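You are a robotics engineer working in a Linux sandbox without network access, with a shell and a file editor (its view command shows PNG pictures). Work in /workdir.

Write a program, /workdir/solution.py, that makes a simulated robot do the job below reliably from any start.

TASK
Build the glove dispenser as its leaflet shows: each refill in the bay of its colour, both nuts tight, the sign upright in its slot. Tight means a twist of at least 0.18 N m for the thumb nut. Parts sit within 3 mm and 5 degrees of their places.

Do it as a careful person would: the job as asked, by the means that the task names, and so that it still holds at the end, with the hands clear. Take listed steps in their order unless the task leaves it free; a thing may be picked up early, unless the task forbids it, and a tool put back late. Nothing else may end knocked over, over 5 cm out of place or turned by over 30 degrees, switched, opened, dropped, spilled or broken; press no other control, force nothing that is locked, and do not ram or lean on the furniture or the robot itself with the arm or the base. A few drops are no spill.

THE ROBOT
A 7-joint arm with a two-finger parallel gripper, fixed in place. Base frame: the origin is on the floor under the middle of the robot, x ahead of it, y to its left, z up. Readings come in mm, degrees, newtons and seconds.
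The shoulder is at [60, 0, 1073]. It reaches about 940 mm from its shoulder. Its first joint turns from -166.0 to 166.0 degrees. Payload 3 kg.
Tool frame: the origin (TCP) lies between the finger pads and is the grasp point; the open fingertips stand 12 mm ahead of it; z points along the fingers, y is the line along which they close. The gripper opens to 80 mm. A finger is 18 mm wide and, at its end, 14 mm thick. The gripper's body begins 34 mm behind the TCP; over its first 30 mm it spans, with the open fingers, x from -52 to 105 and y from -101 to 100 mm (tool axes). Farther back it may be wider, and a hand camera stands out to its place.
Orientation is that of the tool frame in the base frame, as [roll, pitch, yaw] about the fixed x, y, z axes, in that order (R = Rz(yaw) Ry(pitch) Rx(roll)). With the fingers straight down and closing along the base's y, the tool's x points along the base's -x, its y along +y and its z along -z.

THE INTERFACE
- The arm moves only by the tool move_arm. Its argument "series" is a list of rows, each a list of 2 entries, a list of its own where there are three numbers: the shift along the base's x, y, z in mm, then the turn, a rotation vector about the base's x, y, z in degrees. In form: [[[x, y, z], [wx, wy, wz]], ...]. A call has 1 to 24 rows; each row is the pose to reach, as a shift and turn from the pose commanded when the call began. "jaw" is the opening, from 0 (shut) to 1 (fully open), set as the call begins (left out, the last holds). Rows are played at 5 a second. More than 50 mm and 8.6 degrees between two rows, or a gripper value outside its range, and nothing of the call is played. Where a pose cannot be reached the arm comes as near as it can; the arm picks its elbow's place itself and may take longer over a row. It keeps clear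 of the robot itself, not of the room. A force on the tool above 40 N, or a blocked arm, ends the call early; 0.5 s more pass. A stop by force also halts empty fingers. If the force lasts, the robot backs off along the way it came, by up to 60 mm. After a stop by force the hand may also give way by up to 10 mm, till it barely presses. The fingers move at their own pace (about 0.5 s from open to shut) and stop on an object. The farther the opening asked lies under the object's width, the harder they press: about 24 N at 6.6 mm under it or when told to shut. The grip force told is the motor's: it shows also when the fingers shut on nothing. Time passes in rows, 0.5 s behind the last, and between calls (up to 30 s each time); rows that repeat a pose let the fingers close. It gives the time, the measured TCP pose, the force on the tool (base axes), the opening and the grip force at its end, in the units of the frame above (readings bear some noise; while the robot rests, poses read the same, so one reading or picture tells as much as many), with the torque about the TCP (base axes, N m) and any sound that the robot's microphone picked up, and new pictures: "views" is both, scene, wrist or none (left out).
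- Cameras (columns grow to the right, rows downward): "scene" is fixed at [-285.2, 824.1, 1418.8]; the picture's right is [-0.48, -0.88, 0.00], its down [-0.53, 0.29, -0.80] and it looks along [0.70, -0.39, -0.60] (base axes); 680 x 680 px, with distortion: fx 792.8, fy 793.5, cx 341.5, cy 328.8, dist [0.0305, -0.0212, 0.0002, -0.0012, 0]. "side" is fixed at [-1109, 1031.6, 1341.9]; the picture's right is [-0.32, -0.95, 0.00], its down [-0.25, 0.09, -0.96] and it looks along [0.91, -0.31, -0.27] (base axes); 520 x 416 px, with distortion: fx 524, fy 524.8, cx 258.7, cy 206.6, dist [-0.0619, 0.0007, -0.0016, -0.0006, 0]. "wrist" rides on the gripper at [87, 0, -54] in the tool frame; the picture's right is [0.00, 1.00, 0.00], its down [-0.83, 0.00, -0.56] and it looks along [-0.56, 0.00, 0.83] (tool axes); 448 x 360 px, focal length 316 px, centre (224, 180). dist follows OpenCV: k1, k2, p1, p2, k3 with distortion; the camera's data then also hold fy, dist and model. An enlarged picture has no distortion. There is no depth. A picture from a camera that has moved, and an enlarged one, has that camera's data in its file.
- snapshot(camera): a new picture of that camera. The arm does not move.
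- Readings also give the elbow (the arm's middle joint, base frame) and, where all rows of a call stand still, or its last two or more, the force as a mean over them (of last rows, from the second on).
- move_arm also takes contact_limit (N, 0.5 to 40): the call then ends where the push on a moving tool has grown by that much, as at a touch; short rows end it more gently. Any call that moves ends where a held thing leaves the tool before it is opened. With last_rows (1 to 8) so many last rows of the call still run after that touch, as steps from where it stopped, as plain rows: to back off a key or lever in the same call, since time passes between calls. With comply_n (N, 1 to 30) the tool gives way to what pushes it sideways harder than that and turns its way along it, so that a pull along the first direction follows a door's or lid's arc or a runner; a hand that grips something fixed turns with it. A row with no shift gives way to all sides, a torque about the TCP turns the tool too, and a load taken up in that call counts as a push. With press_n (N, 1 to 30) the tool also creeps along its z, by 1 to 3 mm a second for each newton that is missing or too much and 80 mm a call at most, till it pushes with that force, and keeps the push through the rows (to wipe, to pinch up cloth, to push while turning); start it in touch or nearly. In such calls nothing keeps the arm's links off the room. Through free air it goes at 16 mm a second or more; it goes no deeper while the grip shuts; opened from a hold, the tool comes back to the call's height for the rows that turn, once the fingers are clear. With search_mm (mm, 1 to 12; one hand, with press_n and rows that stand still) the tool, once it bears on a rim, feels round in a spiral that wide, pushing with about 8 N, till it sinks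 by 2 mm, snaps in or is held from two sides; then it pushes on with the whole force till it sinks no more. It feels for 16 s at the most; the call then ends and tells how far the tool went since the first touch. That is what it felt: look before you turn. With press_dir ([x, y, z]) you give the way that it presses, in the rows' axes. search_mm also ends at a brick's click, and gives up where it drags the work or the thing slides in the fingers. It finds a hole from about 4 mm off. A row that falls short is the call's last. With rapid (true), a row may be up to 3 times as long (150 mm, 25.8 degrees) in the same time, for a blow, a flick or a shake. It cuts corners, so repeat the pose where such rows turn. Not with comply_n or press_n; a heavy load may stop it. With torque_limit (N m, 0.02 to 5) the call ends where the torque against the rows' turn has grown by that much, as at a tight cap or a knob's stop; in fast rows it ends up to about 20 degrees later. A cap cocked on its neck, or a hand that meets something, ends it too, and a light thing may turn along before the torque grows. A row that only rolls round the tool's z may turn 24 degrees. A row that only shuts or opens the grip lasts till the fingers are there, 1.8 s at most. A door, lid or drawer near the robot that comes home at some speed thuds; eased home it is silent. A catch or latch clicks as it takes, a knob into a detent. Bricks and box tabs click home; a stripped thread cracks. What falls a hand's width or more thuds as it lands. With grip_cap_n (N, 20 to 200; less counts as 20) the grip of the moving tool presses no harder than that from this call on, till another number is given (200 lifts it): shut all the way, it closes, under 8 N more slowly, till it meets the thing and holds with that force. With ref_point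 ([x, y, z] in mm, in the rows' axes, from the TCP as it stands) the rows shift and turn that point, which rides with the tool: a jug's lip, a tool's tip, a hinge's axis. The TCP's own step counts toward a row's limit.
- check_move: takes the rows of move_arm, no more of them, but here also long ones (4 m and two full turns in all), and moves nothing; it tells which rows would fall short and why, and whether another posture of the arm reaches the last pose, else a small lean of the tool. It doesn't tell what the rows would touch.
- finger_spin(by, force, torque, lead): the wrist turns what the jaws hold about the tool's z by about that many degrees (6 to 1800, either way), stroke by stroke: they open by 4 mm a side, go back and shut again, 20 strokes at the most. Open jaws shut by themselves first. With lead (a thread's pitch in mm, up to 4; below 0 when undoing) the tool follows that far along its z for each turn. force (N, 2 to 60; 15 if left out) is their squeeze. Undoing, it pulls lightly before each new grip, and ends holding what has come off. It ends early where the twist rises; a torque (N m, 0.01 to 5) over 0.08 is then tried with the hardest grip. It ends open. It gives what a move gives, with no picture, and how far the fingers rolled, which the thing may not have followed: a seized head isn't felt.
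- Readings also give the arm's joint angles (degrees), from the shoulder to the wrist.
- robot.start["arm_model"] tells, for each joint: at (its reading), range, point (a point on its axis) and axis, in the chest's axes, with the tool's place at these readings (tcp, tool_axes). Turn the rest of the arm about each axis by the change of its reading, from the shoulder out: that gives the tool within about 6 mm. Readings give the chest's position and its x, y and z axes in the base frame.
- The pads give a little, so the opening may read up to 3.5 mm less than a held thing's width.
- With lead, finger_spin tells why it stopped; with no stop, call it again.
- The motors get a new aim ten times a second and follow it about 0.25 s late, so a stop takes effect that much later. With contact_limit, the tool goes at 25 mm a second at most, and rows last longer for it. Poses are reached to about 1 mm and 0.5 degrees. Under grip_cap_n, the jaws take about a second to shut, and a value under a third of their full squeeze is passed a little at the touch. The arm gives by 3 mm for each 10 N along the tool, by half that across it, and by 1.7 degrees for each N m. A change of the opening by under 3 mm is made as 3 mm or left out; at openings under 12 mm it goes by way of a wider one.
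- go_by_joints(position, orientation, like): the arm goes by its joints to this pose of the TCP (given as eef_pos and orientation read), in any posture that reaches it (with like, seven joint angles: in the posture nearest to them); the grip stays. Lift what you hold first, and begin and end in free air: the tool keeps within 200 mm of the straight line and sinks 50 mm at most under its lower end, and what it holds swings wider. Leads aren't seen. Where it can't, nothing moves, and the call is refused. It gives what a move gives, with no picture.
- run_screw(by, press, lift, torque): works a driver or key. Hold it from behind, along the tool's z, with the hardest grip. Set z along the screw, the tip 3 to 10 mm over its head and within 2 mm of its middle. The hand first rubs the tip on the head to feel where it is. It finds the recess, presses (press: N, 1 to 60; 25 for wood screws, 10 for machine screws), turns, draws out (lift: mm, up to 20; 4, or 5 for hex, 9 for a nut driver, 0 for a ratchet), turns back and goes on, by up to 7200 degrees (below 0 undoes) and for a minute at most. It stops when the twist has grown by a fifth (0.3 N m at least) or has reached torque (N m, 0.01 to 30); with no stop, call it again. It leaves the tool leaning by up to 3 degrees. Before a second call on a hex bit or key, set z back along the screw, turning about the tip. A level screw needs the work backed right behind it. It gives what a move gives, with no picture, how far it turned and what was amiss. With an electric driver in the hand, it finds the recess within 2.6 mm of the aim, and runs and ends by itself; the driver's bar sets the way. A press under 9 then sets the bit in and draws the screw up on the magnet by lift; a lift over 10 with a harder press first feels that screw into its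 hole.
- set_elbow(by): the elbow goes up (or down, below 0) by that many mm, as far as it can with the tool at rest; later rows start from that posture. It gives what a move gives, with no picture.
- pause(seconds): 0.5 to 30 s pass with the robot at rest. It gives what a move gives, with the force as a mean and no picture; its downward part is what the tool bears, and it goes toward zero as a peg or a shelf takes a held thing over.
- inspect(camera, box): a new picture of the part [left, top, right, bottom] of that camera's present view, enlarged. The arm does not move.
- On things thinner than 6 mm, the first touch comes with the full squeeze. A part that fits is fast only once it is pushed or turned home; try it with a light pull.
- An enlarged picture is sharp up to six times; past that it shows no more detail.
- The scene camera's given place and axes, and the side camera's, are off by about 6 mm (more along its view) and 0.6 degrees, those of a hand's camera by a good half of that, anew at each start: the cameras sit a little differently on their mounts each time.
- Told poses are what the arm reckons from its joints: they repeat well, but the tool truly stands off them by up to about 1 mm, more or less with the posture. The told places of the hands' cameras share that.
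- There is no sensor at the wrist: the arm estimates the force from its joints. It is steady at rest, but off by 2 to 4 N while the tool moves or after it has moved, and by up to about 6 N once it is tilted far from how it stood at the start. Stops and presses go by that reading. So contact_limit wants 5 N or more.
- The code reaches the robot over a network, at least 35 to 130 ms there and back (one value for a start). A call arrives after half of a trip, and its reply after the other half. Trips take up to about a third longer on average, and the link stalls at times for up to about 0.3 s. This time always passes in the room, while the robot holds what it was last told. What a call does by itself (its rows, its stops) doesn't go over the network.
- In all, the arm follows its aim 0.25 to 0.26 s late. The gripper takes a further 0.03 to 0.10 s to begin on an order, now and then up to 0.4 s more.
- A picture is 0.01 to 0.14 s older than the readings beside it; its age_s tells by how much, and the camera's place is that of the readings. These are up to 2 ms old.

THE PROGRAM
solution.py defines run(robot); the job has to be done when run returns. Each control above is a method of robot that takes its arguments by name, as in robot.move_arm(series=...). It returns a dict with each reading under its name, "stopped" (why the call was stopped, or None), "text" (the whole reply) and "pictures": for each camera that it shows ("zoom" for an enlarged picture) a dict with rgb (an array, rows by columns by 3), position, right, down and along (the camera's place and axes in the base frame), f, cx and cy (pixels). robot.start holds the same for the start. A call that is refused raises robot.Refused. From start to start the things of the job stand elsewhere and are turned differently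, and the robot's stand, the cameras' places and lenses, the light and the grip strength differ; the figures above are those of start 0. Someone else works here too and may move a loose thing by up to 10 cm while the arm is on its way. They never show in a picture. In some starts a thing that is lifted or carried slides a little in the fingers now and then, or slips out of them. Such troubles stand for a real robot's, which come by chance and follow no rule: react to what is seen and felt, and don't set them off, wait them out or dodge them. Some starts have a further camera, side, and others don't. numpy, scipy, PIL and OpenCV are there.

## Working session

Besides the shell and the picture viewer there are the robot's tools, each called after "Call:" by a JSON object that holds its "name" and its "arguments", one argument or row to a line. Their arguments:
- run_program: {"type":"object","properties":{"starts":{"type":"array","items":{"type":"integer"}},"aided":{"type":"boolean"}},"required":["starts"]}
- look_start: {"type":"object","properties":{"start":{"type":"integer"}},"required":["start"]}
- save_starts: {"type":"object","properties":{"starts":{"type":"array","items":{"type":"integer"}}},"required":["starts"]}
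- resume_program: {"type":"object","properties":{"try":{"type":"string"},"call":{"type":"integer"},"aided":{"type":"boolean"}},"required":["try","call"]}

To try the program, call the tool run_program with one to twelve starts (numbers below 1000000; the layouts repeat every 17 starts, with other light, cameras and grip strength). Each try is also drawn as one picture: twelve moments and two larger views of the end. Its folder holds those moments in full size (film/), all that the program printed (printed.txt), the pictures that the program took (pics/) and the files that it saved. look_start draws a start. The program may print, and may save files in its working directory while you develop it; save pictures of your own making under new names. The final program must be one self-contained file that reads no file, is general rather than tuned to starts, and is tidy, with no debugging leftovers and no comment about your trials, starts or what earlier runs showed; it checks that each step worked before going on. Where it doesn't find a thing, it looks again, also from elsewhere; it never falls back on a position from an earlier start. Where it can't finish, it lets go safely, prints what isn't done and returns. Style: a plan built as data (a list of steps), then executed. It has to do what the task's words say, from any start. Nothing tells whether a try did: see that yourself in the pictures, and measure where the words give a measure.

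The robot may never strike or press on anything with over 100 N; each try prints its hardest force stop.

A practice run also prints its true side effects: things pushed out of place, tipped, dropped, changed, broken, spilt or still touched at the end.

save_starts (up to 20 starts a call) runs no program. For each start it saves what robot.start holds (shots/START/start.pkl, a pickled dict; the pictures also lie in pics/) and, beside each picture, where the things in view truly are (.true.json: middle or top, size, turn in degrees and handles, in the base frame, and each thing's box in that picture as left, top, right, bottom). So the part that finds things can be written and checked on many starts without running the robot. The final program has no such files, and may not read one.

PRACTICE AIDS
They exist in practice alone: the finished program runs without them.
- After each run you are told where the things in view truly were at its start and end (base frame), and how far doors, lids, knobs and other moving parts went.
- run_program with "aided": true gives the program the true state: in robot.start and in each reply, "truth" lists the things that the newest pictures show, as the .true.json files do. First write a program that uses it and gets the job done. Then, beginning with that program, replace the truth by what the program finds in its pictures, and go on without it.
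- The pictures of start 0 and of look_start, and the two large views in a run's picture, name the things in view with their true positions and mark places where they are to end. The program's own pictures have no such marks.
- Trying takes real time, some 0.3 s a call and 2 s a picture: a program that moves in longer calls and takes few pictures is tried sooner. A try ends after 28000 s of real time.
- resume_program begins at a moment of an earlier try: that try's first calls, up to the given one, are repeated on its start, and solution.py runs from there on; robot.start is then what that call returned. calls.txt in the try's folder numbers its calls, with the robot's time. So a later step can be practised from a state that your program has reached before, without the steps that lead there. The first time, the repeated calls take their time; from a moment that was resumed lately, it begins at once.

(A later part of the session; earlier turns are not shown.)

```bash
cd /workdir; cat dev/src/a_geometry.py dev/src/b_shapes.py dev/src/c_vision.py
```

```text
"""Build the glove dispenser: cheeks, refills, keeper bar, thumb nuts, sign.

Lengths are in mm and angles in degrees. A pose is a 4 x 4 matrix in the robot's base frame.
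Things are found by fitting their edge models to pictures, chiefly those of the hand camera.
"""
import itertools
from dataclasses import dataclass, field

import cv2
import numpy as np
from scipy.optimize import least_squares
from scipy.spatial.transform import Rotation

X, Y, Z = np.eye(3)


class Trouble(Exception):
    """One attempt at a step has failed; the step may be tried again."""


# ---------------------------------------------------------------- geometry

def first(entry):
    return entry[0]


def shift(x=0.0, y=0.0, z=0.0):
    pose = np.eye(4)
    pose[:3, 3] = x, y, z
    return pose


def turn(axis, angle):
    pose = np.eye(4)
    pose[:3, :3] = Rotation.from_rotvec(np.asarray(axis, float) * angle, degrees=True).as_matrix()
    return pose


def from_twist(twist):
    """The pose of a shift and a rotation vector, given as six numbers."""
    return shift(*twist[:3]) @ turn(twist[3:], 1.0)


def to_twist(pose):
    return np.r_[pose[:3, 3], Rotation.from_matrix(pose[:3, :3]).as_rotvec(degrees=True)]


def inverse(pose):
    result = np.eye(4)
    result[:3, :3] = pose[:3, :3].T
    result[:3, 3] = -pose[:3, :3].T @ pose[:3, 3]
    return result


def carry(pose, points):
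    return np.asarray(points, float) @ pose[:3, :3].T + pose[:3, 3]


def unit(vectors):
    return vectors / (np.linalg.norm(vectors, axis=-1, keepdims=True) + 1e-12)


def wrap(angle):
    return (angle + 180.0) % 360.0 - 180.0


def bearing(vector):
    return float(np.degrees(np.arctan2(vector[1], vector[0])))


def difference(pose, goal):
    """Shift and turn, in base axes, that take a pose to a goal."""
    return np.r_[goal[:3, 3] - pose[:3, 3], to_twist(goal @ inverse(pose))[3:]]


def apart(pose, other):
    """Distance and angle between two poses."""
    step = difference(pose, other)
    return float(np.linalg.norm(step[:3])), float(np.linalg.norm(step[3:]))


def raised(pose, height):
    return shift(z=height) @ pose


def at_height(pose, height):
    return raised(pose, height - pose[2, 3])


def level(pose):
    return shift(*pose[:3, 3]) @ turn(Z, bearing(pose[:3, 0]))


DOWN = turn(X, 180)
HALF_TURN = turn(Z, 180)


def hand_pose(position, heading, pitch=0.0):
    """Fingers down, the camera's side towards the heading; a positive pitch lowers the camera."""
    return shift(*position) @ turn(Z, heading) @ DOWN @ turn(Y, -pitch)


def heading_of(tool):
    return bearing(np.cross(Z, tool[:3, 1]))


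# ---------------------------------------------------------------- models of the kit and of the hand

OPENING = 80.0
FINGER_TIP = 12.0                       # how far the fingertips stand ahead of the TCP
PLATE = np.array([120.0, 87.0, 5.0])    # half sizes; the base's origin is the middle of the plate's top
PLATE_HEIGHT = 12.0
BAY_PITCH = 60.0
LABEL_Y = -75.0
STUD_X, STUD_Y, STUD_TOP = 109.0, 44.0, 97.0
SLOT_Y, SLOT_TOP = 74.5, 16.0
TRAY_FLOOR = 4.0
REFILL_COLOURS = ("blue", "green", "orange")
NONE = np.zeros(3)


class Shape:
    """Edges, colour spots and solid boxes of a thing, in its own frame."""

    def __init__(self, half=NONE, step=2.5):
        self.half = np.array(half, float)
        self.step = step
        self.curves = []
        self.posts = []     # upright cylinders (x, y, radius, bottom, top), seen by their outline
        self.spots = []     # (point, face normal, colour)
        self.solids = []    # (pose, half sizes)
        self._samples = None

    def curve(self, points, tangents, face, other, dark=NONE, rim=False):
        """An edge between two faces. dark points to its darker side; a rim shows only as an outline."""
        columns = [np.broadcast_to(c, points.shape) for c in (points, unit(tangents), face, other, dark)]
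        self.curves.append(np.column_stack(columns + [np.full((len(points), 2), (rim, len(self.curves)))]))

    def line(self, start, end, face, other, dark=NONE, rim=False):
        start, end = np.array(start, float), np.array(end, float)
        count = max(4, int(np.linalg.norm(end - start) / self.step))
        self.curve(np.linspace(start, end, count + 2)[1:-1], end - start, face, other, dark, rim)

    def ring(self, middle, radii, up, slopes=(0, 0), dark=0):
        """A level ellipse between two sloping faces; dark is 1 for a darker inside and -1 for a lighter one."""
        for quarter in range(4):
            angles = (quarter - 0.5 + (np.arange(7) + 0.5) / 7) * np.pi / 2
            out = np.column_stack([np.cos(angles), np.sin(angles), np.zeros(7)])
            scale = np.r_[np.broadcast_to(radii, 2), 0]
            faces = [up * np.cos(slope) + out * np.sin(slope) for slope in np.radians(slopes)]
            self.curve(middle + out * scale, np.cross(Z, out) * scale, *faces, -dark * out)

    def sides(self, middle, half_x, half_y):
        """The sides of a level rectangle, as start, end and outward direction."""
        for out, along in ((X * half_x, Y * half_y), (Y * half_y, X * half_x)):
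            for sign in (1, -1):
                yield middle + sign * out - along, middle + sign * out + along, unit(sign * out)

    def block(self, middle, half, outline=True):
        self.solids.append((shift(*middle), np.array(half, float)))
        if not outline:
            return
        for level in (Z, -Z):
            for start, end, out in self.sides(middle + level * half[2], half[0], half[1]):
                self.line(start, end, level, out)
        for a, b in itertools.product((1, -1), repeat=2):
            self.line(middle + half * [a, b, -1], middle + half * [a, b, 1], a * X, b * Y)

    def fence(self, middle, inner, outer, height):
        """A black wall round a rectangle on the plate."""
        for start, end, out in self.sides(middle, *outer):
            self.line(start, end, out, out, dark=Z)
            self.line(start + Z * height, end + Z * height, Z, out, dark=-Z - out, rim=True)
        for start, end, out in self.sides(middle, *inner):
            self.line(start, end, -out, -out, dark=Z)
            self.line(start + Z * height, end + Z * height, Z, -out, dark=out - Z, rim=True)
            thick = (np.r_[outer, 0] - np.r_[inner, 0]) * abs(out) / 2
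            self.block((start + end + Z * height) / 2 + thick * out,
                       np.r_[outer, 0] * (1 - abs(out)) + thick + Z * height / 2, outline=False)

    def paint(self, colour, face, xs, ys, zs):
        self.spots += [(np.array(point, float), face, colour) for point in itertools.product(xs, ys, zs)]

    def add(self, other, pose):
        """Take in the edges and solids of another shape that stands upright at a pose."""
        for rows in other.curves:
            directions = (rows[:, 3:15].reshape(-1, 4, 3) @ pose[:3, :3].T).transpose(1, 0, 2)
            self.curve(carry(pose, rows[:, :3]), *directions, rim=rows[0, 15])
        self.solids += [(pose @ place, half) for place, half in other.solids]

    def samples(self):
        if self._samples is None:
            self._samples = np.vstack(self.curves)
        return self._samples

    def edges_from(self, eye):
        """Points, tangents, dark sides and curve numbers of the edges that face an eye."""
        rows = self.samples()
        sight = unit(eye - rows[:, :3])
        first, second = (rows[:, 6:9] * sight).sum(1), (rows[:, 9:12] * sight).sum(1)
        rows = rows[np.where(rows[:, 15] > 0, (first > 0) & (second <= 0.02), np.maximum(first, second) > 0.02)]
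        found = [np.column_stack([rows[:, :6], rows[:, 12:15], rows[:, 16]])]
        for number, (x, y, radius, bottom, top) in enumerate(self.posts):
            towards = (eye - [x, y, 0]) * [1, 1, 0]
            sine = radius / max(np.linalg.norm(towards), 1e-6)
            for side in (0, 1) if sine < 0.5 else ():
                out = unit(towards) * sine + np.cross(Z, unit(towards)) * np.sqrt(1 - sine ** 2) * (2 * side - 1)
                heights = np.linspace(bottom, top, max(5, int((top - bottom) / self.step)))
                rest = np.r_[Z, NONE, len(self.curves) + 2 * number + side]
                found.append(np.array([np.r_[[x, y, z] + out * radius, rest] for z in heights]))
        found = np.vstack(found)
        return found[:, :3], found[:, 3:6], found[:, 6:9], found[:, 9].astype(int)


def base_shape(colours):
    shape = Shape(PLATE, step=4.0)
    shape.block(-Z * PLATE[2], PLATE, outline=False)
    for start, end, out in shape.sides(NONE, PLATE[0] - 0.2, PLATE[1] - 0.2):
        shape.line(start, end, Z, out)
    for x, colour in zip((-BAY_PITCH, 0, BAY_PITCH), colours):
        shape.fence(X * x, (21, 59), (24.5, 62.5), 9.6)
        for start, end, _ in shape.sides(np.array([x, LABEL_Y, 0.8]), 20.1, 9.55):
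            shape.line(start, end, Z, Z)
        shape.paint(colour, Z, (x - 15, x + 15), (LABEL_Y - 5, LABEL_Y, LABEL_Y + 5), (0.8,))
    shape.fence(Y * SLOT_Y, (75.5, 2.25), (79.6, 6.25), SLOT_TOP - 1.6)
    for x in (-STUD_X, STUD_X):
        shape.posts += [(x, STUD_Y, 3.0, 4, 78), (x, STUD_Y, 3.0, 85, 94), (x, -STUD_Y, 3.0, 2, 10)]
        shape.ring(np.array([x, STUD_Y, STUD_TOP]), 2.0, Z)
        shape.block([x, STUD_Y, STUD_TOP / 2], [2.1, 2.1, STUD_TOP / 2], outline=False)
    return shape


def drilled_shape(half, hole_y, colour):
    shape = Shape(half)
    shape.block(NONE, shape.half)
    for sign in (1, -1):
        for y in (hole_y, -hole_y):
            shape.ring(np.array([0, y, sign * half[2]]), 3.8, sign * Z, dark=1)
        shape.paint(colour, sign * Z, (-half[0] / 2, half[0] / 2), np.linspace(-0.8, 0.8, 7) * hole_y, (sign * half[2],))
        shape.paint(colour, sign * X, (sign * half[0],), np.linspace(-0.8, 0.8, 4) * half[1], (-half[2] / 2, half[2] / 2))
        shape.paint(colour, sign * Y, (0,), (sign * half[1],), (-half[2] / 2, 0, half[2] / 2))
    return shape


def refill_shape(colour):
    shape = Shape((20, 58, 36))
    shape.block(NONE, shape.half)
    shape.ring(Z * 36.0, (13.8, 28.1), Z, dark=-1)
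    shape.paint(colour, Z, (-14, 0, 14), (-52, -38, 38, 52), (36,))
    shape.paint("white", Z, (-8, 8), (-10, 0, 10), (36,))
    shape.paint(colour, -Z, (-14, 0, 14), (-52, -20, 20, 52), (-36,))
    for sign in (1, -1):
        shape.paint(colour, sign * X, (sign * 20,), (-54, 54), (-5, 10, 25))
        shape.paint(colour, sign * X, (sign * 20,), (-30, 0, 30), (32,))
        shape.paint(colour, sign * Y, (-17, 17), (sign * 58,), (-30, 0, 30))
    return shape


def nut_shape():
    shape = Shape((13, 13, 7.5))
    shape.block(Z * 1.9, np.array([9, 9, 5.6]), outline=False)
    shape.posts.append((0, 0, 13.2, -2, 6))
    for up, height in ((Z, 7.5), (-Z, -3.75)):
        shape.ring(Z * height - up * 0.6, 13.0, up, (45, 90))
        shape.ring(Z * height, 12.4, up, (0, 45))
        shape.ring(up * 7.5, 3.37, up, dark=1)
        shape.paint("black", up, (-6, 6), (-6, 0, 6), (height,))
    return shape


def sign_shape():
    shape = Shape((2, 75, 67.5))
    shape.block(NONE, shape.half, outline=False)
    shape.paint("white", Z, (0,), np.linspace(-70, 70, 8), (67.5,))
    for start, end, out in shape.sides(Z * 67.5, 2, 75):
        shape.line(start, end, Z, out, dark=out)
    for face in (X, -X):
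        shape.line(face * 2 + [0, -75, 27], face * 2 + [0, 75, 27], face, face, dark=Z)
        shape.paint("teal", face, (2 * face[0],), (-70, -64, -58, 58, 64, 70), (38, 47, 56))
        for end in (Y, -Y):
            corner = face * 2 + end * 75 - Z * 67.5
            shape.line(corner, corner + Z * 135, face, end)
            shape.line(corner, corner - end * 12, face, -Z)
    for end in (Y, -Y):
        shape.line(end * 75 - Z * 67.5 - X * 2, end * 75 - Z * 67.5 + X * 2, end, -Z)
    return shape


def finger_shape(gap):
    """The borders between the black pads and the white fingers, in the tool's frame."""
    shape = Shape(step=1.0)
    for side in (1, -1):
        corner = np.array([8.75, side * (gap / 2 + 9.0), -5.5])
        shape.line(corner + Z, corner + Z * 14, X, X, dark=-side * Y)
        shape.line(corner - side * Y * 1.5, corner - side * Y * 7.5, X, X)
    return shape


def finger_boxes(gap):
    sections = ((-9, FINGER_TIP, 9, 14.5), (-16, -9, 10, 19), (-23, -16, 10.5, 23.5), (-37, -23, 10.5, 26.5))
    return [(shift(0, side * (gap + thick) / 2, (back + front) / 2), np.array([wide, thick / 2, (front - back) / 2]))
            for back, front, wide, thick in sections for side in (1, -1)]


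def hand_boxes(gap):
    """The fingers, body, cameras and wrist, as boxes in the tool's frame."""
    spans = (((-21, 21), (-102, 102), (-130, -35)), ((-53, -21), (-18, 18), (-85, -43)),
             ((72, 106), (-15, 15), (-80, -34)), ((21, 80), (-8, 8), (-105, -66)),
             ((-26, 26), (-90, 90), (-165, -110)))
    boxes = [(shift(*np.mean(span, 1)), np.ptp(span, axis=1) / 2) for span in spans]
    wrist = [(turn(Z, angle) @ shift(z=-180), np.array([44.0, 18.0, 70.0])) for angle in (0, 45, 90, 135)]
    return finger_boxes(gap) + boxes + wrist


# ---------------------------------------------------------------- pictures

HUES = {"orange": (25, 22), "green": (140, 28), "teal": (182, 24), "blue": (222, 24)}


class Picture:
    """An undistorted picture, with its camera's pose and the boxes of the fingers in it."""

    def __init__(self, data, mount=np.eye(4), fingers=()):
        self.told = shift(*data["position"])
        self.told[:3, :3] = Rotation.from_matrix(np.array([data["right"], data["down"], data["along"]]).T).as_matrix()
        self.camera = self.told @ mount
        self.focus, self.middle = data["f"], np.array([data["cx"], data["cy"]]) - 0.5
        self.size = np.array(data["rgb"].shape[1::-1])
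        self.fingers = list(fingers)
        self.image = cv2.GaussianBlur(data["rgb"].astype(np.float32), (0, 0), 0.7)
        self.grain = max(0.5, float(np.median(np.abs(self.image[1:] - self.image[:-1]))))
        self._colours = {}

    @property
    def eye(self):
        return self.camera[:3, 3]

    def project(self, points):
        """Pixels and depths of points."""
        local = carry(inverse(self.camera), points)
        depth = np.maximum(local[..., 2], 1e-3)
        return self.middle + self.focus * local[..., :2] / depth[..., None], depth

    def ray(self, pixel):
        return self.camera[:3, :3] @ np.r_[(pixel - self.middle) / self.focus, 1]

    def shows(self, points, boxes=()):
        """Which points lie within the picture and behind none of the boxes or fingers."""
        pixels, depth = self.project(points)
        free = (depth > 10) & np.all((pixels > 3) & (pixels < self.size - 4), axis=1)
        for pose, half in list(boxes) + self.fingers:
            back = inverse(pose)
            start = carry(back, points)
            way = unit(carry(back, self.eye) - start) + 1e-9
            near, far = (0.1 - half - start) / way, (half - 0.1 - start) / way
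            leave = np.maximum(near, far).min(1)
< truncated lines 357-363 >
...erMode=cv2.BORDER_REPLICATE)

    def colour(self, name):
        """How well each pixel has the named colour, from 0 to 1."""
        if not self._colours:
            soft = cv2.GaussianBlur(self.image, (0, 0), 0.8) + 3
            tint = (soft / soft.mean(2, keepdims=True))[::4, ::4].reshape(-1, 3)
            greyish = tint[np.ptp(tint, axis=1) < 0.3]
            cast = np.median(greyish, 0) if len(greyish) > 0.08 * len(tint) else np.ones(3)
            hue, purity, value = cv2.split(cv2.cvtColor((soft / cast).astype(np.float32), cv2.COLOR_RGB2HSV))
            level = np.median(value)
            for colour, (middle, spread) in HUES.items():
                least = 0.62 if colour == "orange" else 0.3
                self._colours[colour] = ramp(abs(wrap(hue - middle)), spread + 6, spread - 6) * ramp(purity, least, least + 0.12)
            self._colours["grey"] = ramp(purity, 0.36, 0.22)
            self._colours["white"] = self._colours["grey"] * ramp(value, min(0.7 * level, 35), min(1.5 * level, 70))
            self._colours["black"] = ramp(purity, 0.42, 0.27) * ramp(value, 2.2 * level, 1.5 * level)
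        return self._colours[name]


def ramp(values, low, high):
    return np.clip((values - low) / (high - low), 0, 1).astype(np.float32)


def boxes_of(shape, pose):
    return [(pose @ place, half) for place, half in shape.solids]


# ---------------------------------------------------------------- fitting a shape to pictures

@dataclass
class Fit:
    pose: np.ndarray
    support: float = 0.0        # share of the visible edges that the pictures bear out
    colour: float = 0.0         # share of the visible spots that have the right colour
    seen: float = 0.0           # share of the edges facing the camera that are in view
    information: np.ndarray = field(default_factory=lambda: np.eye(6) * 1e-6)

    @property
    def score(self):
        return self.support + 0.5 * self.colour

    def spread(self, point):
        """Expected level error of a point of the thing, given in the base frame."""
        lever = np.cross(np.eye(3), point - self.pose[:3, 3]).T * np.pi / 180
        gain = np.hstack([np.eye(3), lever])[:2]
        return float(np.sqrt(np.trace(gain @ np.linalg.inv(self.information) @ gain.T)))


class Matches:
    """For the visible edge points of a posed shape, the nearest strong edge in a picture."""

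    def __init__(self, picture, shape, pose, boxes, radius, doubt=np.eye(6) * 9):
        local, tangents, dark, curves = shape.edges_from(carry(inverse(pose), picture.eye))
        points = carry(pose, local)
        pixels, depth = picture.project(points)
        along = picture.project(carry(pose, local + tangents * 0.1))[0] - pixels
        stretch = np.linalg.norm(along, axis=1) * 10
        keep = picture.shows(points, list(boxes) + boxes_of(shape, pose)) & (stretch * depth > 0.15 * picture.focus)
        self.picture, self.seen = picture, keep.mean() if len(keep) else 0.0
        self.local, self.count = local[keep], int(keep.sum())
        if not self.count:
            return
        pixels, along, curves = pixels[keep], unit(along[keep]), curves[keep]
        self.normal = along[:, ::-1] * [-1, 1]
        self.scale = picture.focus / depth[keep]
        darker = np.sign(((picture.project(carry(pose, local + dark * 0.1))[0][keep] - pixels) * self.normal).sum(1))
        possible = 2.5 * np.linalg.norm(self.sensitivity(pose)[1] @ doubt, axis=1) + 0.3 * self.scale
        self.window = np.clip(np.minimum(radius * self.scale, possible), 1.6, 60)
        offset, strength = self.search(pixels, along, darker)
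        self.target = pixels + offset[:, None] * self.normal
        self.firmness = ramp(strength, 1.5 * picture.grain, 5 * picture.grain)
        self.share = np.minimum(1, 4 / np.bincount(curves)[curves])
        self.length = np.sqrt(self.share) * np.minimum(1, stretch[keep] / self.scale)
        self.near = abs(offset) < np.maximum(0.9, 0.5 * self.scale)

    def search(self, pixels, along, darker):
        steps = np.arange(-np.ceil(self.window.max()) - 1, np.ceil(self.window.max()) + 1.1, 0.5)
        line = pixels[:, None] + steps[None, :, None] * self.normal[:, None]
        profile = sum(self.picture.read(self.picture.image, line + k * along[:, None]) for k in (-1.3, 0, 1.3)) / 3
        slope = profile[:, 2:] - profile[:, :-2]
        strength = np.where(darker[:, None] * slope.sum(2) > 0, 0, np.sqrt((slope ** 2).mean(2)))
        before, here, after = strength[:, :-2], strength[:, 1:-1], strength[:, 2:]
        distance = steps[2:-2] / self.window[:, None]
        peaks = (here >= before) & (here > after) & (abs(distance) <= 1)
        best = np.arange(len(pixels)), np.argmax(peaks * np.sqrt(here) * np.exp(-0.5 * distance ** 2), axis=1)
        bend = np.minimum(before[best] - 2 * here[best] + after[best], -1e-6)
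        offset = steps[2:-2][best[1]] + np.clip(0.25 * (before[best] - after[best]) / bend, -0.5, 0.5)
        return offset, here[best] * peaks[best]

    def sensitivity(self, pose):
        """The points' pixels, and how they move across their edges with a shift and a turn of the thing."""
        points = carry(pose, self.local)
        pixels, depth = self.picture.project(points)
        inward = -((pixels - self.picture.middle) * self.normal).sum(1)
        gradient = np.column_stack([self.normal * self.picture.focus, inward]) / depth[:, None]
        gradient = gradient @ self.picture.camera[:3, :3].T
        return pixels, np.hstack([gradient, np.cross(points - pose[:3, 3], gradient) * np.pi / 180])

    def equations(self, pose):
        """Weighted Jacobian and residuals."""
        pixels, jacobian = self.sensitivity(pose)
        residual = ((pixels - self.target) * self.normal).sum(1)
        robust = 1 / (1 + (residual / (0.3 * self.window)) ** 2) ** 2
        weight = np.sqrt(robust * self.firmness * self.share) / np.hypot(0.45, 0.15 * self.scale)
        return jacobian * weight[:, None], residual * weight


def colour_agreement(pictures, shape, pose, boxes):
    if not shape.spots:
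        return 1.0
    points = carry(pose, [spot[0] for spot in shape.spots])
    faces = np.array([spot[1] for spot in shape.spots]) @ pose[:3, :3].T
    names = np.array([spot[2] for spot in shape.spots])
    votes = {}
    for picture in pictures:
        shown = picture.shows(points, list(boxes) + boxes_of(shape, pose))
        shown &= (unit(picture.eye - points) * faces).sum(1) > 0.2
        for name in set(names[shown]):
            pixels = picture.project(points[shown & (names == name)])[0]
            votes.setdefault(name, []).extend(picture.read(picture.colour(name), pixels)[0])
    return float(np.mean([np.mean(vote) for vote in votes.values()])) if votes else 0.5


def fit_shape(pictures, shape, guess, slack, boxes=(), radii=(4, 2.5, 1.5, 0.9, 0.6), axes=np.eye(3)):
    """Refine a pose. slack is how far it may leave the guess, in shifts and turns along the axes."""
    pose = guess.copy()
    prior = np.kron(np.eye(2), axes.T) / np.array(slack, float)[:, None]
    for radius in radii:
        matches = [m for m in (Matches(p, shape, pose, boxes, radius, np.linalg.inv(prior)) for p in pictures) if m.count]
        if sum(m.count for m in matches) < 12:
            return Fit(guess)
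        for _ in range(3):
            rows = [m.equations(pose) for m in matches] + [(prior, prior @ difference(guess, pose))]
            jacobian, residual = np.vstack([r[0] for r in rows]), np.concatenate([r[1] for r in rows])
            information = jacobian.T @ jacobian
            step = -np.linalg.solve(information, jacobian.T @ residual)
            position = pose[:3, 3] + step[:3]
            pose = turn(step[3:], 1.0) @ pose
            pose[:3, 3] = position
    support = sum((m.length * m.near * m.firmness).sum() for m in matches) / sum(m.length.sum() for m in matches)
    return Fit(pose, float(support), colour_agreement(pictures, shape, pose, boxes),
               max(m.seen for m in matches), information)


def best_fit(guesses, fit, enough):
    """The best of the fits from several guesses; the search ends at one that is borne out well enough."""
    fits = []
    for guess in guesses:
        fits.append(fit(guess))
        if fits[-1].support > enough:
            break
    return max(fits, key=lambda found: found.support + 0.03 * (found is fits[0]))


def near(pose, step):
    """A pose and its neighbours on the table."""
    return [pose @ shift(x, y) for x, y in itertools.product((0, step, -step), repeat=2)]


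# ---------------------------------------------------------------- searching a picture

def colour_patches(picture, colour, bridge):
    """Middles and areas of a colour's patches on a level plane 1 mm under the eye; small gaps are bridged."""
    mask = (picture.colour(colour) > 0.4).astype(np.uint8)
    count, groups = cv2.connectedComponents(cv2.dilate(mask, np.ones((bridge, bridge))))
    for number in range(1, count):
        hull = cv2.convexHull(cv2.findNonZero(mask * (groups == number)))[:, 0]
        rays = np.array([picture.ray(pixel) for pixel in hull])
        if cv2.contourArea(hull) > 15 and rays[:, 2].max() < -0.1:
            moments = cv2.moments((rays[:, :2] / -rays[:, 2:] * 1000).astype(np.float32))
            yield colour, np.array([moments["m10"], moments["m01"]]) / moments["m00"] / 1000, moments["m00"] / 1e6


def label_rows(picture):
    """Guesses of the base's pose and of its bays' colours, from three coloured labels in a row."""
    guesses = []
    for bridge in (31, 21, 13, 7, 3):
        for trio in itertools.product(*(colour_patches(picture, colour, bridge) for colour in REFILL_COLOURS)):
            for left, middle, right in itertools.permutations(trio):
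                drop = 2 * BAY_PITCH / max(np.linalg.norm(right[1] - left[1]), 1e-6)
                if (drop < 1500 and np.linalg.norm(left[1] + right[1] - 2 * middle[1]) * drop < 16
                        and all(150 < patch[2] * drop ** 2 < 1200 for patch in trio)):
                    row = picture.eye + np.r_[(left[1] + middle[1] + right[1]) / 3, -1] * drop
                    pose = shift(*row) @ turn(Z, bearing(right[1] - left[1])) @ shift(0, -LABEL_Y, -0.8)
                    if all(apart(pose, other)[0] > 5 for other, _ in guesses):
                        guesses.append((pose, (left[0], middle[0], right[0])))
    return guesses


class TopView:
    """A picture laid flat on level planes over a square of the table, as layers of edges and colours."""

    def __init__(self, picture, middle, half, cell):
        self.picture, self.cell = picture, cell
        steps = np.arange(-half, half + cell, cell)
        self.grid = np.dstack(np.meshgrid(middle[0] + steps, middle[1] + steps))
        self.layers = {}

    def layer(self, height, name):
        if (height, name) not in self.layers:
            pixels, depth = self.picture.project(np.dstack([self.grid, np.full(self.grid.shape[:2], height)]))
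            inside = ((depth > 10) & np.all((pixels > 1) & (pixels < self.picture.size - 2), axis=2)).astype(np.float32)
            pixels = np.clip(pixels, -1, 2000)
            if name == "edges":
                blur = max(0.3, 0.45 * self.cell * self.picture.focus / max(self.picture.eye[2] - height, 50))
                flat = np.sqrt(self.picture.read(cv2.GaussianBlur(self.picture.image, (0, 0), blur), pixels))
                gx, gy = cv2.Sobel(flat, -1, 1, 0), cv2.Sobel(flat, -1, 0, 1)
                power = (gx ** 2 + gy ** 2).mean(2) + 4.0
                layers = [(gx ** 2 - gy ** 2).mean(2) / power, 2 * (gx * gy).mean(2) / power,
                          gx.mean(2) / np.sqrt(power), gy.mean(2) / np.sqrt(power)]
            else:
                layers = [self.picture.read(self.picture.colour(name), pixels)]
            self.layers[height, name] = [layer * inside for layer in layers]
        return self.layers[height, name]

    def scores(self, terms, angle, margin):
        """The sum of the terms with the thing turned by an angle, for each place of its origin."""
        spin = turn(Z, angle)
        size = len(self.grid) - 2 * margin
        total = np.zeros((size, size), np.float32)
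        for point, name, normal, signed, weight in terms:
            column, row = np.rint(carry(spin, point)[:2] / self.cell).astype(int) + margin
            nx, ny = spin[:2, :2] @ normal[:2]
            gains = (1,) if name != "edges" else (0, 0, nx, ny) if signed else (nx * nx - ny * ny, 2 * nx * ny)
            for gain, layer in zip(gains, self.layer(round(point[2]), name)):
                if gain:
                    total += layer[row:row + size, column:column + size] * np.float32(gain * weight)
        return total


def search_terms(shape, rest, cell):
    """What shows from above of a thing at rest: (point, layer, edge normal, whether signed, weight)."""
    rows, up = shape.samples(), rest[2, :3]
    rows = rows[(np.maximum(rows[:, 6:9] @ up, rows[:, 9:12] @ up) > 0.9) & (abs(rows[:, 3:6] @ up) < 0.3)]
    curves = [rows[rows[:, 16] == number] for number in np.unique(rows[:, 16])]
    terms = []
    for curve in curves:
        count = int(np.clip(np.linalg.norm(curve[-1, :3] - curve[0, :3]) / (3 * cell) + 1, 2, 12))
        for row in curve[((np.arange(count) + 0.5) * len(curve) / count).astype(int)]:
            normal = np.cross(Z, rest[:3, :3] @ row[3:6])
            darker = np.sign(normal @ rest[:3, :3] @ row[12:15])
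            terms.append([carry(rest, row[:3]), "edges", normal * (-darker or 1), bool(darker), count ** -0.5])
    total = sum(term[4] for term in terms)
    terms = [term[:4] + [term[4] / total] for term in terms]
    spots = [spot for spot in shape.spots if spot[1] @ up > 0.9 or (spot[2] == "teal" and spot[1] @ up > -0.5)]
    return terms + [[carry(rest, point), colour, NONE, False, 0.8 / len(spots)] for point, _, colour in spots]


def search_picture(picture, shape, rest, middle, reach, period, count):
    """The likeliest poses within reach of the middle, for a thing resting as in the given pose."""
    extent = np.linalg.norm((abs(rest[:3, :3]) @ shape.half)[:2])
    cell = 1.5 if extent < 30 else 2.5
    margin = int(extent / cell) + 2
    view = TopView(picture, middle, reach + margin * cell, cell)
    terms = search_terms(shape, rest, cell)
    angles = np.linspace(0, period, max(1, int(np.radians(period) * extent / (2.2 * cell))), endpoint=False)
    best, best_angle = -np.inf, 0
    for angle in angles:
        scores = view.scores(terms, angle, margin)
        best, best_angle = np.maximum(best, scores), np.where(scores > best, angle, best_angle)
    poses = []
    for _ in range(count):
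        row, column = np.unravel_index(np.argmax(best), best.shape)
        if best[row, column] < 0.55:
            break
        poses.append(shift(*view.grid[row + margin, column + margin]) @ turn(Z, best_angle[row, column]) @ rest)
        cv2.circle(best, (int(column), int(row)), int(14 / cell), 0, -1)
    return poses
```

```bash
cd /workdir; cat dev/src/d_arm.py dev/src/e_kit.py dev/src/f_bench.py
```

```text
# ---------------------------------------------------------------- the arm

class Arm:
    """Absolute moves, on top of the robot's relative rows."""

    def __init__(self, robot):
        self.robot = robot
        self.note(robot.start)
        model = robot.start["arm_model"]
        shoulder, elbow, wrist = (np.array(model["point"][k]) for k in (1, 3, 5))
        lever = np.array(model["tcp"]) - wrist
        self.shoulder = np.array(robot.start["chest position"]) + shoulder
        self.span = np.linalg.norm(elbow - shoulder) + np.linalg.norm(wrist - elbow)
        self.wrist_back = lever @ np.array(model["tool_axes"])[:, 2]
        self.wrist_side = np.sqrt(lever @ lever - self.wrist_back ** 2)
        self.roll_range = model["range"][6]

    def note(self, reply):
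        self.reply = reply
        self.pose = shift(*reply["eef_pos"])
        self.pose[:3, :3] = Rotation.from_euler("xyz", reply["orientation"], degrees=True).as_matrix()
        self.gap = reply["finger_gap"]
        self.force = np.array(reply["contact_force"])
        self.joints = reply["joint angles"]
        return reply["stopped"]

    def azimuth(self, point):
        return bearing(point - self.shoulder)

    def posture(self, tool):
        """Reach to spare and the last joint's angle for a tool pose, with the elbow up."""
        arm = carry(inverse(tool), self.shoulder) + Z * self.wrist_back
        spare = self.span - np.hypot(np.hypot(arm[0], arm[1]) - self.wrist_side, arm[2])
        middle = np.mean(self.roll_range)
        return spare, wrap(-bearing(arm) - middle) + middle

    def strain(self, tool):
        """Zero for a pose that is easy to reach, above 10 for one that is out of reach."""
        spare, roll = self.posture(tool)
        margin = min(roll - self.roll_range[0], self.roll_range[1] - roll)
        return (max(0, 1 - spare / 35) ** 2 + max(0, 1 - margin / 45) ** 2) * 3 + 10 * (spare < 3 or margin < 8)

    def path(self, goal, step, swing):
        """Poses along the straight line, rolling the way round that the last joint allows."""
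        start = self.pose
        about = heading_of(goal) - heading_of(start)
        wanted = (wrap(self.azimuth(goal[:3, 3]) - self.azimuth(start[:3, 3]))
                  - self.posture(goal)[1] + self.posture(start)[1])
        about = wanted + wrap(about - wanted) if abs(wrap(about)) > 20 else wrap(about)
        rest = difference(start, turn(Z, -about) @ goal)[3:]
        travel = goal[:3, 3] - start[:3, 3]
        count = int(max(1, np.ceil(np.linalg.norm(travel) / step),
                        np.ceil(np.hypot(about, np.linalg.norm(rest)) / swing)))
        poses = []
        for share in np.arange(1, count + 1) / count:
            pose = turn(Z, about * share) @ turn(rest, share) @ start
            pose[:3, 3] = start[:3, 3] + travel * share
            poses.append(pose)
        return poses

    def play(self, steps, **options):
        """Play rows of shifts and turns. Gives the reason of a stop, or None."""
        series = [[np.round(step[:3], 1).tolist(), np.round(step[3:], 1).tolist()] for step in steps]
        return self.note(self.robot.move_arm(series=series, **options))

    def move(self, goal, step=40.0, swing=7.5, **options):
        """Move straight to the goal and make sure of being there."""
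        poses, origin = self.path(goal, step, swing), self.pose
        for first in range(0, len(poses), 22):
            stretch = poses[first:first + 22]
            stop = self.play([difference(origin, pose) for pose in stretch], **options)
            origin = stretch[-1]
            distance, angle = apart(self.pose, origin)
            if stop or distance > 8 or angle > 4:
                raise Trouble(stop or "the arm fell short")

    def settle(self, goal, point):
        """Close in on the goal's orientation, then on the place of the given point, as well as the arm resolves them."""
        held = carry(inverse(goal), point)
        self.creep(lambda: np.r_[NONE, difference(self.pose, goal)[3:]], 0.27)
        self.creep(lambda: np.r_[(point - carry(self.pose, held)) * [1, 1, 0], NONE], 0.45)

    def creep(self, error, enough):
        """The arm answers in steps, so ask for a part of the error at a time and keep the best of the answers."""
        asked, answers = np.zeros(6), []
        for _ in range(6):
            answers.append((np.linalg.norm(error()), asked))
            if answers[-1][0] < enough:
                return
            step = error() * (1.0 if answers[-1][0] > 4 * enough else 0.6)
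            asked = asked + step
            self.nudge(step)
        best = min(answers, key=first)
        if best[0] < np.linalg.norm(error()) - 0.2 * enough:
            self.nudge(best[1] - asked)

    def nudge(self, step):
        if stop := self.play([step, step]):
            raise Trouble(stop)

    def slide(self, distance, step, **options):
        """Go straight up, or down if the distance is below zero. Gives the reason of a stop, or None."""
        count = int(np.clip(np.ceil(abs(distance) / step), 1, 24))
        return self.play([np.r_[Z * distance * (k + 1) / count, NONE] for k in range(count)], **options)

    def set_jaws(self, gap):
        self.play([np.zeros(6)] * 2, jaw=float(np.clip(gap / OPENING, 0, 1)))


def clearance(boxes, others):
    """The least distance between two sets of boxes, as their widest gap along a face's or two edges' normal."""
    (axes, middle, half), (other_axes, other_middle, other_half) = (
        (np.array([pose[:3, :3].T for pose, _ in group]), np.array([pose[:3, 3] for pose, _ in group]),
         np.array([half for _, half in group])) for group in (boxes, others))
    between = other_middle[None] - middle[:, None]
    reach = np.linalg.norm(half, axis=1)[:, None] + np.linalg.norm(other_half, axis=1)[None]
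    a, b = np.nonzero(np.linalg.norm(between, axis=2) < reach + 30)
    if not len(a):
        return 30.0
    crossed = np.cross(axes[a][:, :, None], other_axes[b][:, None]).reshape(-1, 9, 3)
    normals = unit(np.concatenate([axes[a], other_axes[b], crossed], axis=1))
    gaps = (abs(normals @ between[a, b][..., None]) - abs(normals @ axes[a].transpose(0, 2, 1)) @ half[a][..., None]
            - abs(normals @ other_axes[b].transpose(0, 2, 1)) @ other_half[b][..., None])[..., 0]
    gaps[np.linalg.norm(normals, axis=2) < 0.9] = -np.inf
    return float(min(30.0, gaps.max(1).min()))


# ---------------------------------------------------------------- the kit

@dataclass(eq=False)
class Kind:
    name: str
    shape: Shape
    depth: float        # how far under its top the TCP takes it
    offsets: tuple      # where along it the TCP may take it, the best place first
    entry: float        # how far over its seat it first meets the base
    mark: float         # how far from its middle it meets a stud, or the end of its bay or slot
    round: bool = False


CHEEK = Kind("cheek", drilled_shape((9, 60, 36.5), STUD_Y, "white"), 11, (0, 14, 26, 38), STUD_TOP, STUD_Y)
REFILLS = {colour: Kind(f"{colour} refill", refill_shape(colour), 4.5, (0, 14, 28, 40), 11, 59) for colour in REFILL_COLOURS}
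BAR = Kind("keeper bar", drilled_shape((12, 119, 5), STUD_X, "grey"), -4, (42, 50, 58, 66), STUD_TOP - 73, STUD_X)
NUT = Kind("thumb nut", nut_shape(), -2, (0,), STUD_TOP - 83, 0, round=True)
SIGN = Kind("sign", sign_shape(), 13, (14, 26, 38), SLOT_TOP, 75)
KIT = (CHEEK, CHEEK, *REFILLS.values(), BAR, NUT, NUT, SIGN)


@dataclass(eq=False)
class Part:
    kind: Kind
    pose: np.ndarray = None     # where it was last seen
    last: np.ndarray = None     # where to look for it first, once it has gone missing
    seat: np.ndarray = None     # its place on the base, once it is there

    def boxes(self):
        if self.kind.round:
            return [(self.pose @ turn(Z, angle), np.array([13, 5.4, 7.5])) for angle in (0, 45, 90, 135)]
        return boxes_of(self.kind.shape, self.pose)


# ---------------------------------------------------------------- looking at the bench

SURE = 0.7      # the share of a thing's edges that a picture must bear out


class Bench:
    """What is known of the things on the table, and the looks that keep it up to date."""

    def __init__(self, robot, arm):
        self.robot, self.arm = robot, arm
        self.lens = inverse(arm.pose) @ Picture(robot.start["pictures"]["wrist"]).told
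        self.mount = np.eye(4)
        self.base = self.base_shape = self.colours = None
        self.parts = [Part(kind) for kind in KIT]
        self.held = None

    @property
    def table(self):
        return self.base[2, 3] - PLATE_HEIGHT if self.base is not None else self.arm.shoulder[2] - 300

    def boxes(self, without=None, base=True):
        """Solid boxes of all that is known to stand on the table."""
        known = [part for part in self.parts if part.pose is not None and part is not without]
        return [box for part in known for box in part.boxes()] + (boxes_of(self.base_shape, self.base) if base else [])

    def picture(self, data):
        return Picture(data, self.mount, [(self.arm.pose @ pose, half) for pose, half in finger_boxes(self.arm.gap)])

    def snap(self):
        return self.picture(self.robot.snapshot(camera="wrist")["pictures"]["wrist"])

    def zoom(self, whole, points, margin):
        """An enlarged picture of the part of the present view that holds the points."""
        pixels = np.clip(whole.project(np.array(points))[0], 0, whole.size)
        half = whole.size / 2 * np.clip(((np.ptp(pixels, axis=0) + 2 * margin) / whole.size).max(), 1 / 6, 0.8)
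        middle = np.clip((pixels.min(0) + pixels.max(0)) / 2, half, whole.size - half)
        box = [int(value) for value in np.r_[middle - half, middle + half]]
        return self.picture(self.robot.inspect(camera="wrist", box=box)["pictures"]["zoom"])

    def travel(self, goal, under=FINGER_TIP, straight=False, **options):
        """Go up, across and down to the goal; under is how far the hand or its load hangs below the TCP."""
        arm = self.arm
        safe = self.table + 160 + under
        if not straight and (np.linalg.norm(difference(arm.pose, goal)[:2]) > 15 or apart(arm.pose, goal)[1] > 10):
            if arm.pose[2, 3] < safe - 3:
                arm.move(at_height(arm.pose, safe), step=30)
            if goal[2, 3] < safe - 3:
                arm.move(at_height(goal, safe), **options)
        arm.move(goal, **options)

    def view_pose(self, target, side, distance, tilt):
        """The tool's pose for a look at the target. The side turns the camera round it, from the robot's side."""
        built_in = np.degrees(np.arccos(self.lens[2, 2]))
        tool = hand_pose(NONE, self.arm.azimuth(target) + 180 + side, tilt - built_in)
        camera = tool @ self.lens
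        return shift(*(target - camera[:3, 2] * distance - camera[:3, 3])) @ tool

    def look_at(self, target, side, distance, tilt):
        """Take a picture from the view asked for, or from the nearest one that the arm reaches with ease."""
        if side is None:
            side = wrap(heading_of(self.arm.pose) - self.arm.azimuth(target) - 180)
        options = [(self.view_pose(target, side * share, distance, tilt + more), 3 * (1 - share) + more / 15)
                   for share in (1, 0.85, 0.7, 0.5, 0) for more in (0, 6, 12, 18, 24, 30)]
        tool = min(options, key=lambda option: self.arm.strain(option[0]) + option[1])[0]
        self.travel(at_height(tool, max(tool[2, 3], self.table + 172)), jaw=1.0)
        return self.snap()

    def around(self, point, swing, radius):
        """The point of the table at a radius from the shoulder, swung round it from the given point."""
        return carry(turn(Z, self.arm.azimuth(point) + swing), X * radius) + [*self.arm.shoulder[:2], self.table]

    # the base

    def spot_base(self, picture):
        fits = [(fit_shape([picture], base_shape(colours), pose, (20, 20, 30, 1, 1, 10), radii=(6, 4, 2.5, 1.5, 0.9, 0.7)), colours)
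                for pose, colours in label_rows(picture)]
        fit, colours = max(fits, key=lambda entry: entry[0].score, default=(Fit(None), None))
        if fit.support < SURE or fit.seen < 0.5:
            return False
        self.base, self.colours, self.base_shape = level(fit.pose), colours, base_shape(colours)
        return True

    def find_base(self):
        scene = Picture(self.robot.snapshot(camera="scene")["pictures"]["scene"])
        if self.spot_base(scene):
            return
        aim = scene.eye + scene.camera[:3, 2] * (self.table - scene.eye[2]) / scene.camera[2, 2]
        for swing, radius in itertools.product((0, 25, -25, 55, -55, 90, -90), (620, 420)):
            if self.spot_base(self.look_at(self.around(aim, swing, radius), 0, 440, 18)):
                return
        raise Trouble("the base is nowhere to be seen")

    def calibrate(self):
        """Find how the hand camera sits, from looks at the base from all sides and at the fingers."""
        sightings = []
        for side, tilt in ((-85, 30), (0, 46), (0, 10), (80, 26), (165, 19)):
            picture = self.look_at(self.base[:3, 3], side, 310, tilt)
            starts = [self.base] + [pose for pose, colours in label_rows(picture) if colours == self.colours]
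            fits = [fit_shape([picture], self.base_shape, start, (20, 20, 30, 2, 2, 10), radii=(6, 4, 2.5, 1.5, 0.9, 0.7))
                    for start in starts]
            fit = max(fits, key=lambda fit: fit.score)
            if fit.support > SURE:
                self.base = level(fit.pose)
                sightings.append((picture, fit, np.diag([0.6, 0.6, 0.6, 0.06, 0.06, 0.06]) ** 2, None))
        if len(sightings) < 3:
            raise Trouble("the base did not show clearly from all sides")
        self.solve_mount(sightings)
        self.base = level(self.base)
        whole, tool = self.snap(), self.arm.pose
        pads = [self.zoom(whole, carry(tool, [[9, side * (self.arm.gap / 2 + 7), 0]]), 45) for side in (1, -1)]
        for pad in pads:
            pad.fingers = []
        fits = [fit_shape(pads, finger_shape(self.arm.gap), tool @ shift(z=back), (2, 2, 2, 0.02, 0.02, 0.02),
                          radii=(2, 1.2, 0.7, 0.4, 0.3)) for back in (0, 2, -2, 4, -4)]
        fit = max(fits, key=lambda fit: fit.support)
        if fit.support > 0.8:
            self.solve_mount(sightings + [(pads[0], fit, np.diag([0.6, 0.6, 0.4, 9, 9, 9]) ** 2, tool)])

    def solve_mount(self, sightings):
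        """Sightings are a picture, a fit, its further uncertainty and the thing's pose if that is known."""
        weights = [np.linalg.cholesky(np.linalg.inv(np.linalg.inv(fit.information) + noise)).T for _, fit, noise, _ in sightings]

        def residuals(values):
            mount, base = from_twist(values[:6]), self.base @ from_twist(values[6:])
            errors = [weight @ difference(picture.told @ mount @ inverse(picture.camera) @ fit.pose, base if known is None else known)
                      for (picture, fit, _, known), weight in zip(sightings, weights)]
            return np.concatenate(errors + [values[:6] / [4, 4, 8, 0.4, 0.4, 0.4], values[9:11] / 0.3])

        solution = least_squares(residuals, np.zeros(12))
        if abs(solution.fun).max() > 8:
            raise Trouble("the looks at the base disagree")
        self.mount, self.base = from_twist(solution.x[:6]), self.base @ from_twist(solution.x[6:])

    def centre_camera(self, offset):
        """Correct the mount by how far off the tool's middle a gripped part seemed to be."""
        self.mount = inverse(self.lens) @ shift(y=-offset) @ self.lens @ self.mount

    def place_base(self, pose):
        self.base = pose
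        for part in self.parts:
            if part.seat is not None:
                part.pose = pose @ part.seat

    def assembly(self):
        """The shape of the base with all that has been fitted to it."""
        shape = base_shape(self.colours)
        for part in self.parts:
            if part.seat is not None:
                shape.add(part.kind.shape, part.seat)
        return shape

    def refit_base(self, pictures):
        """Bring the base's pose up to date, as the camera sees it from here."""
        loose = [box for part in self.parts if part.pose is not None and part.seat is None for box in part.boxes()]
        shape = self.assembly()
        fit = best_fit(near(self.base, 4), lambda guess: fit_shape(
            pictures, shape, guess, (1.5, 1.5, 0.7, 0.05, 0.05, 0.3), loose, radii=(3, 2, 1.2, 0.8, 0.6)), 0.75)
        if fit.support < 0.55:
            raise Trouble("the base is not where it was")
        self.place_base(fit.pose)

    def refine_base(self, close_ups):
        """Shift the base's pose so that it is right for the spot that the enlarged pictures show."""
        fit = fit_shape(close_ups, self.base_shape, self.base, (1, 1, 0.4, 0.01, 0.01, 0.01), self.boxes(base=False),
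                        radii=(1.2, 0.8, 0.5, 0.4))
        if fit.support > SURE:
            self.place_base(fit.pose)

    def check_seat(self, part, seat):
        """Look at a part that has been let go, and book it as fitted if it sits in its place."""
        picture = self.look_at(carry(self.base @ seat, Z * part.kind.shape.half[2]), None, 240, 24)
        part.pose = self.base @ seat
        self.refit_base([picture])
        slack = (1.5, 1.5, 1.5, 1, 1, 0.01 if part.kind.round else 1)
        fit = fit_shape([picture], part.kind.shape, self.base @ seat, slack, self.boxes(without=part))
        distance, angle = apart(fit.pose, self.base @ seat)
        if fit.support < 0.6 or distance > 2.8 or angle > 3:
            part.pose = None
            raise Trouble(f"the {part.kind.name} does not sit in its place")
        part.seat = at_height(level(inverse(self.base) @ fit.pose), seat[2, 3])
        self.place_base(self.base)

    # the loose parts

    def fit_part(self, part, pictures, guess, slack=10):
        turning = 0.01 if part.kind.round else slack
        return fit_shape(pictures, part.kind.shape, guess, (slack, slack, 1.5, 0.5, 0.5, turning), self.boxes(without=part))

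    def candidates(self, part, picture, middle, reach):
        """Good fits of a part standing within reach of the middle, where no other thing is known to be."""
        kind = part.kind
        rest = shift(z=self.table + TRAY_FLOOR + kind.shape.half[2])
        fits = [self.fit_part(part, [picture], guess)
                for guess in search_picture(picture, kind.shape, rest, middle, reach, 1 if kind.round else 180, 6)]
        fits = [fit for fit in fits if fit.support > SURE and fit.colour > 0.75 and fit.seen > 0.6
                and clearance(Part(kind, fit.pose).boxes(), self.boxes(without=part)) > -3]
        return sorted(fits, key=lambda fit: -fit.score)

    def find_again(self, part, last):
        """Look for a part round the place where it last was, then all over the table."""
        part.pose = None
        target = np.r_[last[:2], self.table]
        for side, distance in ((0, 380), (75, 380), (-75, 380)):
            for fit in self.candidates(part, self.look_at(target, side, distance, 16), target, 170)[:1]:
                part.pose = fit.pose
                return
        self.survey()

    def survey(self):
        """Look over the table until all the parts are found."""
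        views = [(30, 0), (0, 0), (-30, 0), (-30, -70), (-30, 70), (30, -70), (30, 70), (0, 70), (60, 0), (-60, 0)]
        radius = np.linalg.norm((self.base[:3, 3] - self.arm.shoulder)[:2])
        for further, (swing, side) in itertools.product((50, -100, 180), views):
            missing = [part for part in self.parts if part.pose is None]
            if not missing:
                return
            target = self.around(self.base[:3, 3], swing * 620 / max(radius, 500), radius + further)
            picture = self.look_at(target, side, 440, 20)
            for part in missing:
                for fit in self.candidates(part, picture, target, 300)[:1]:
                    part.pose = fit.pose
```

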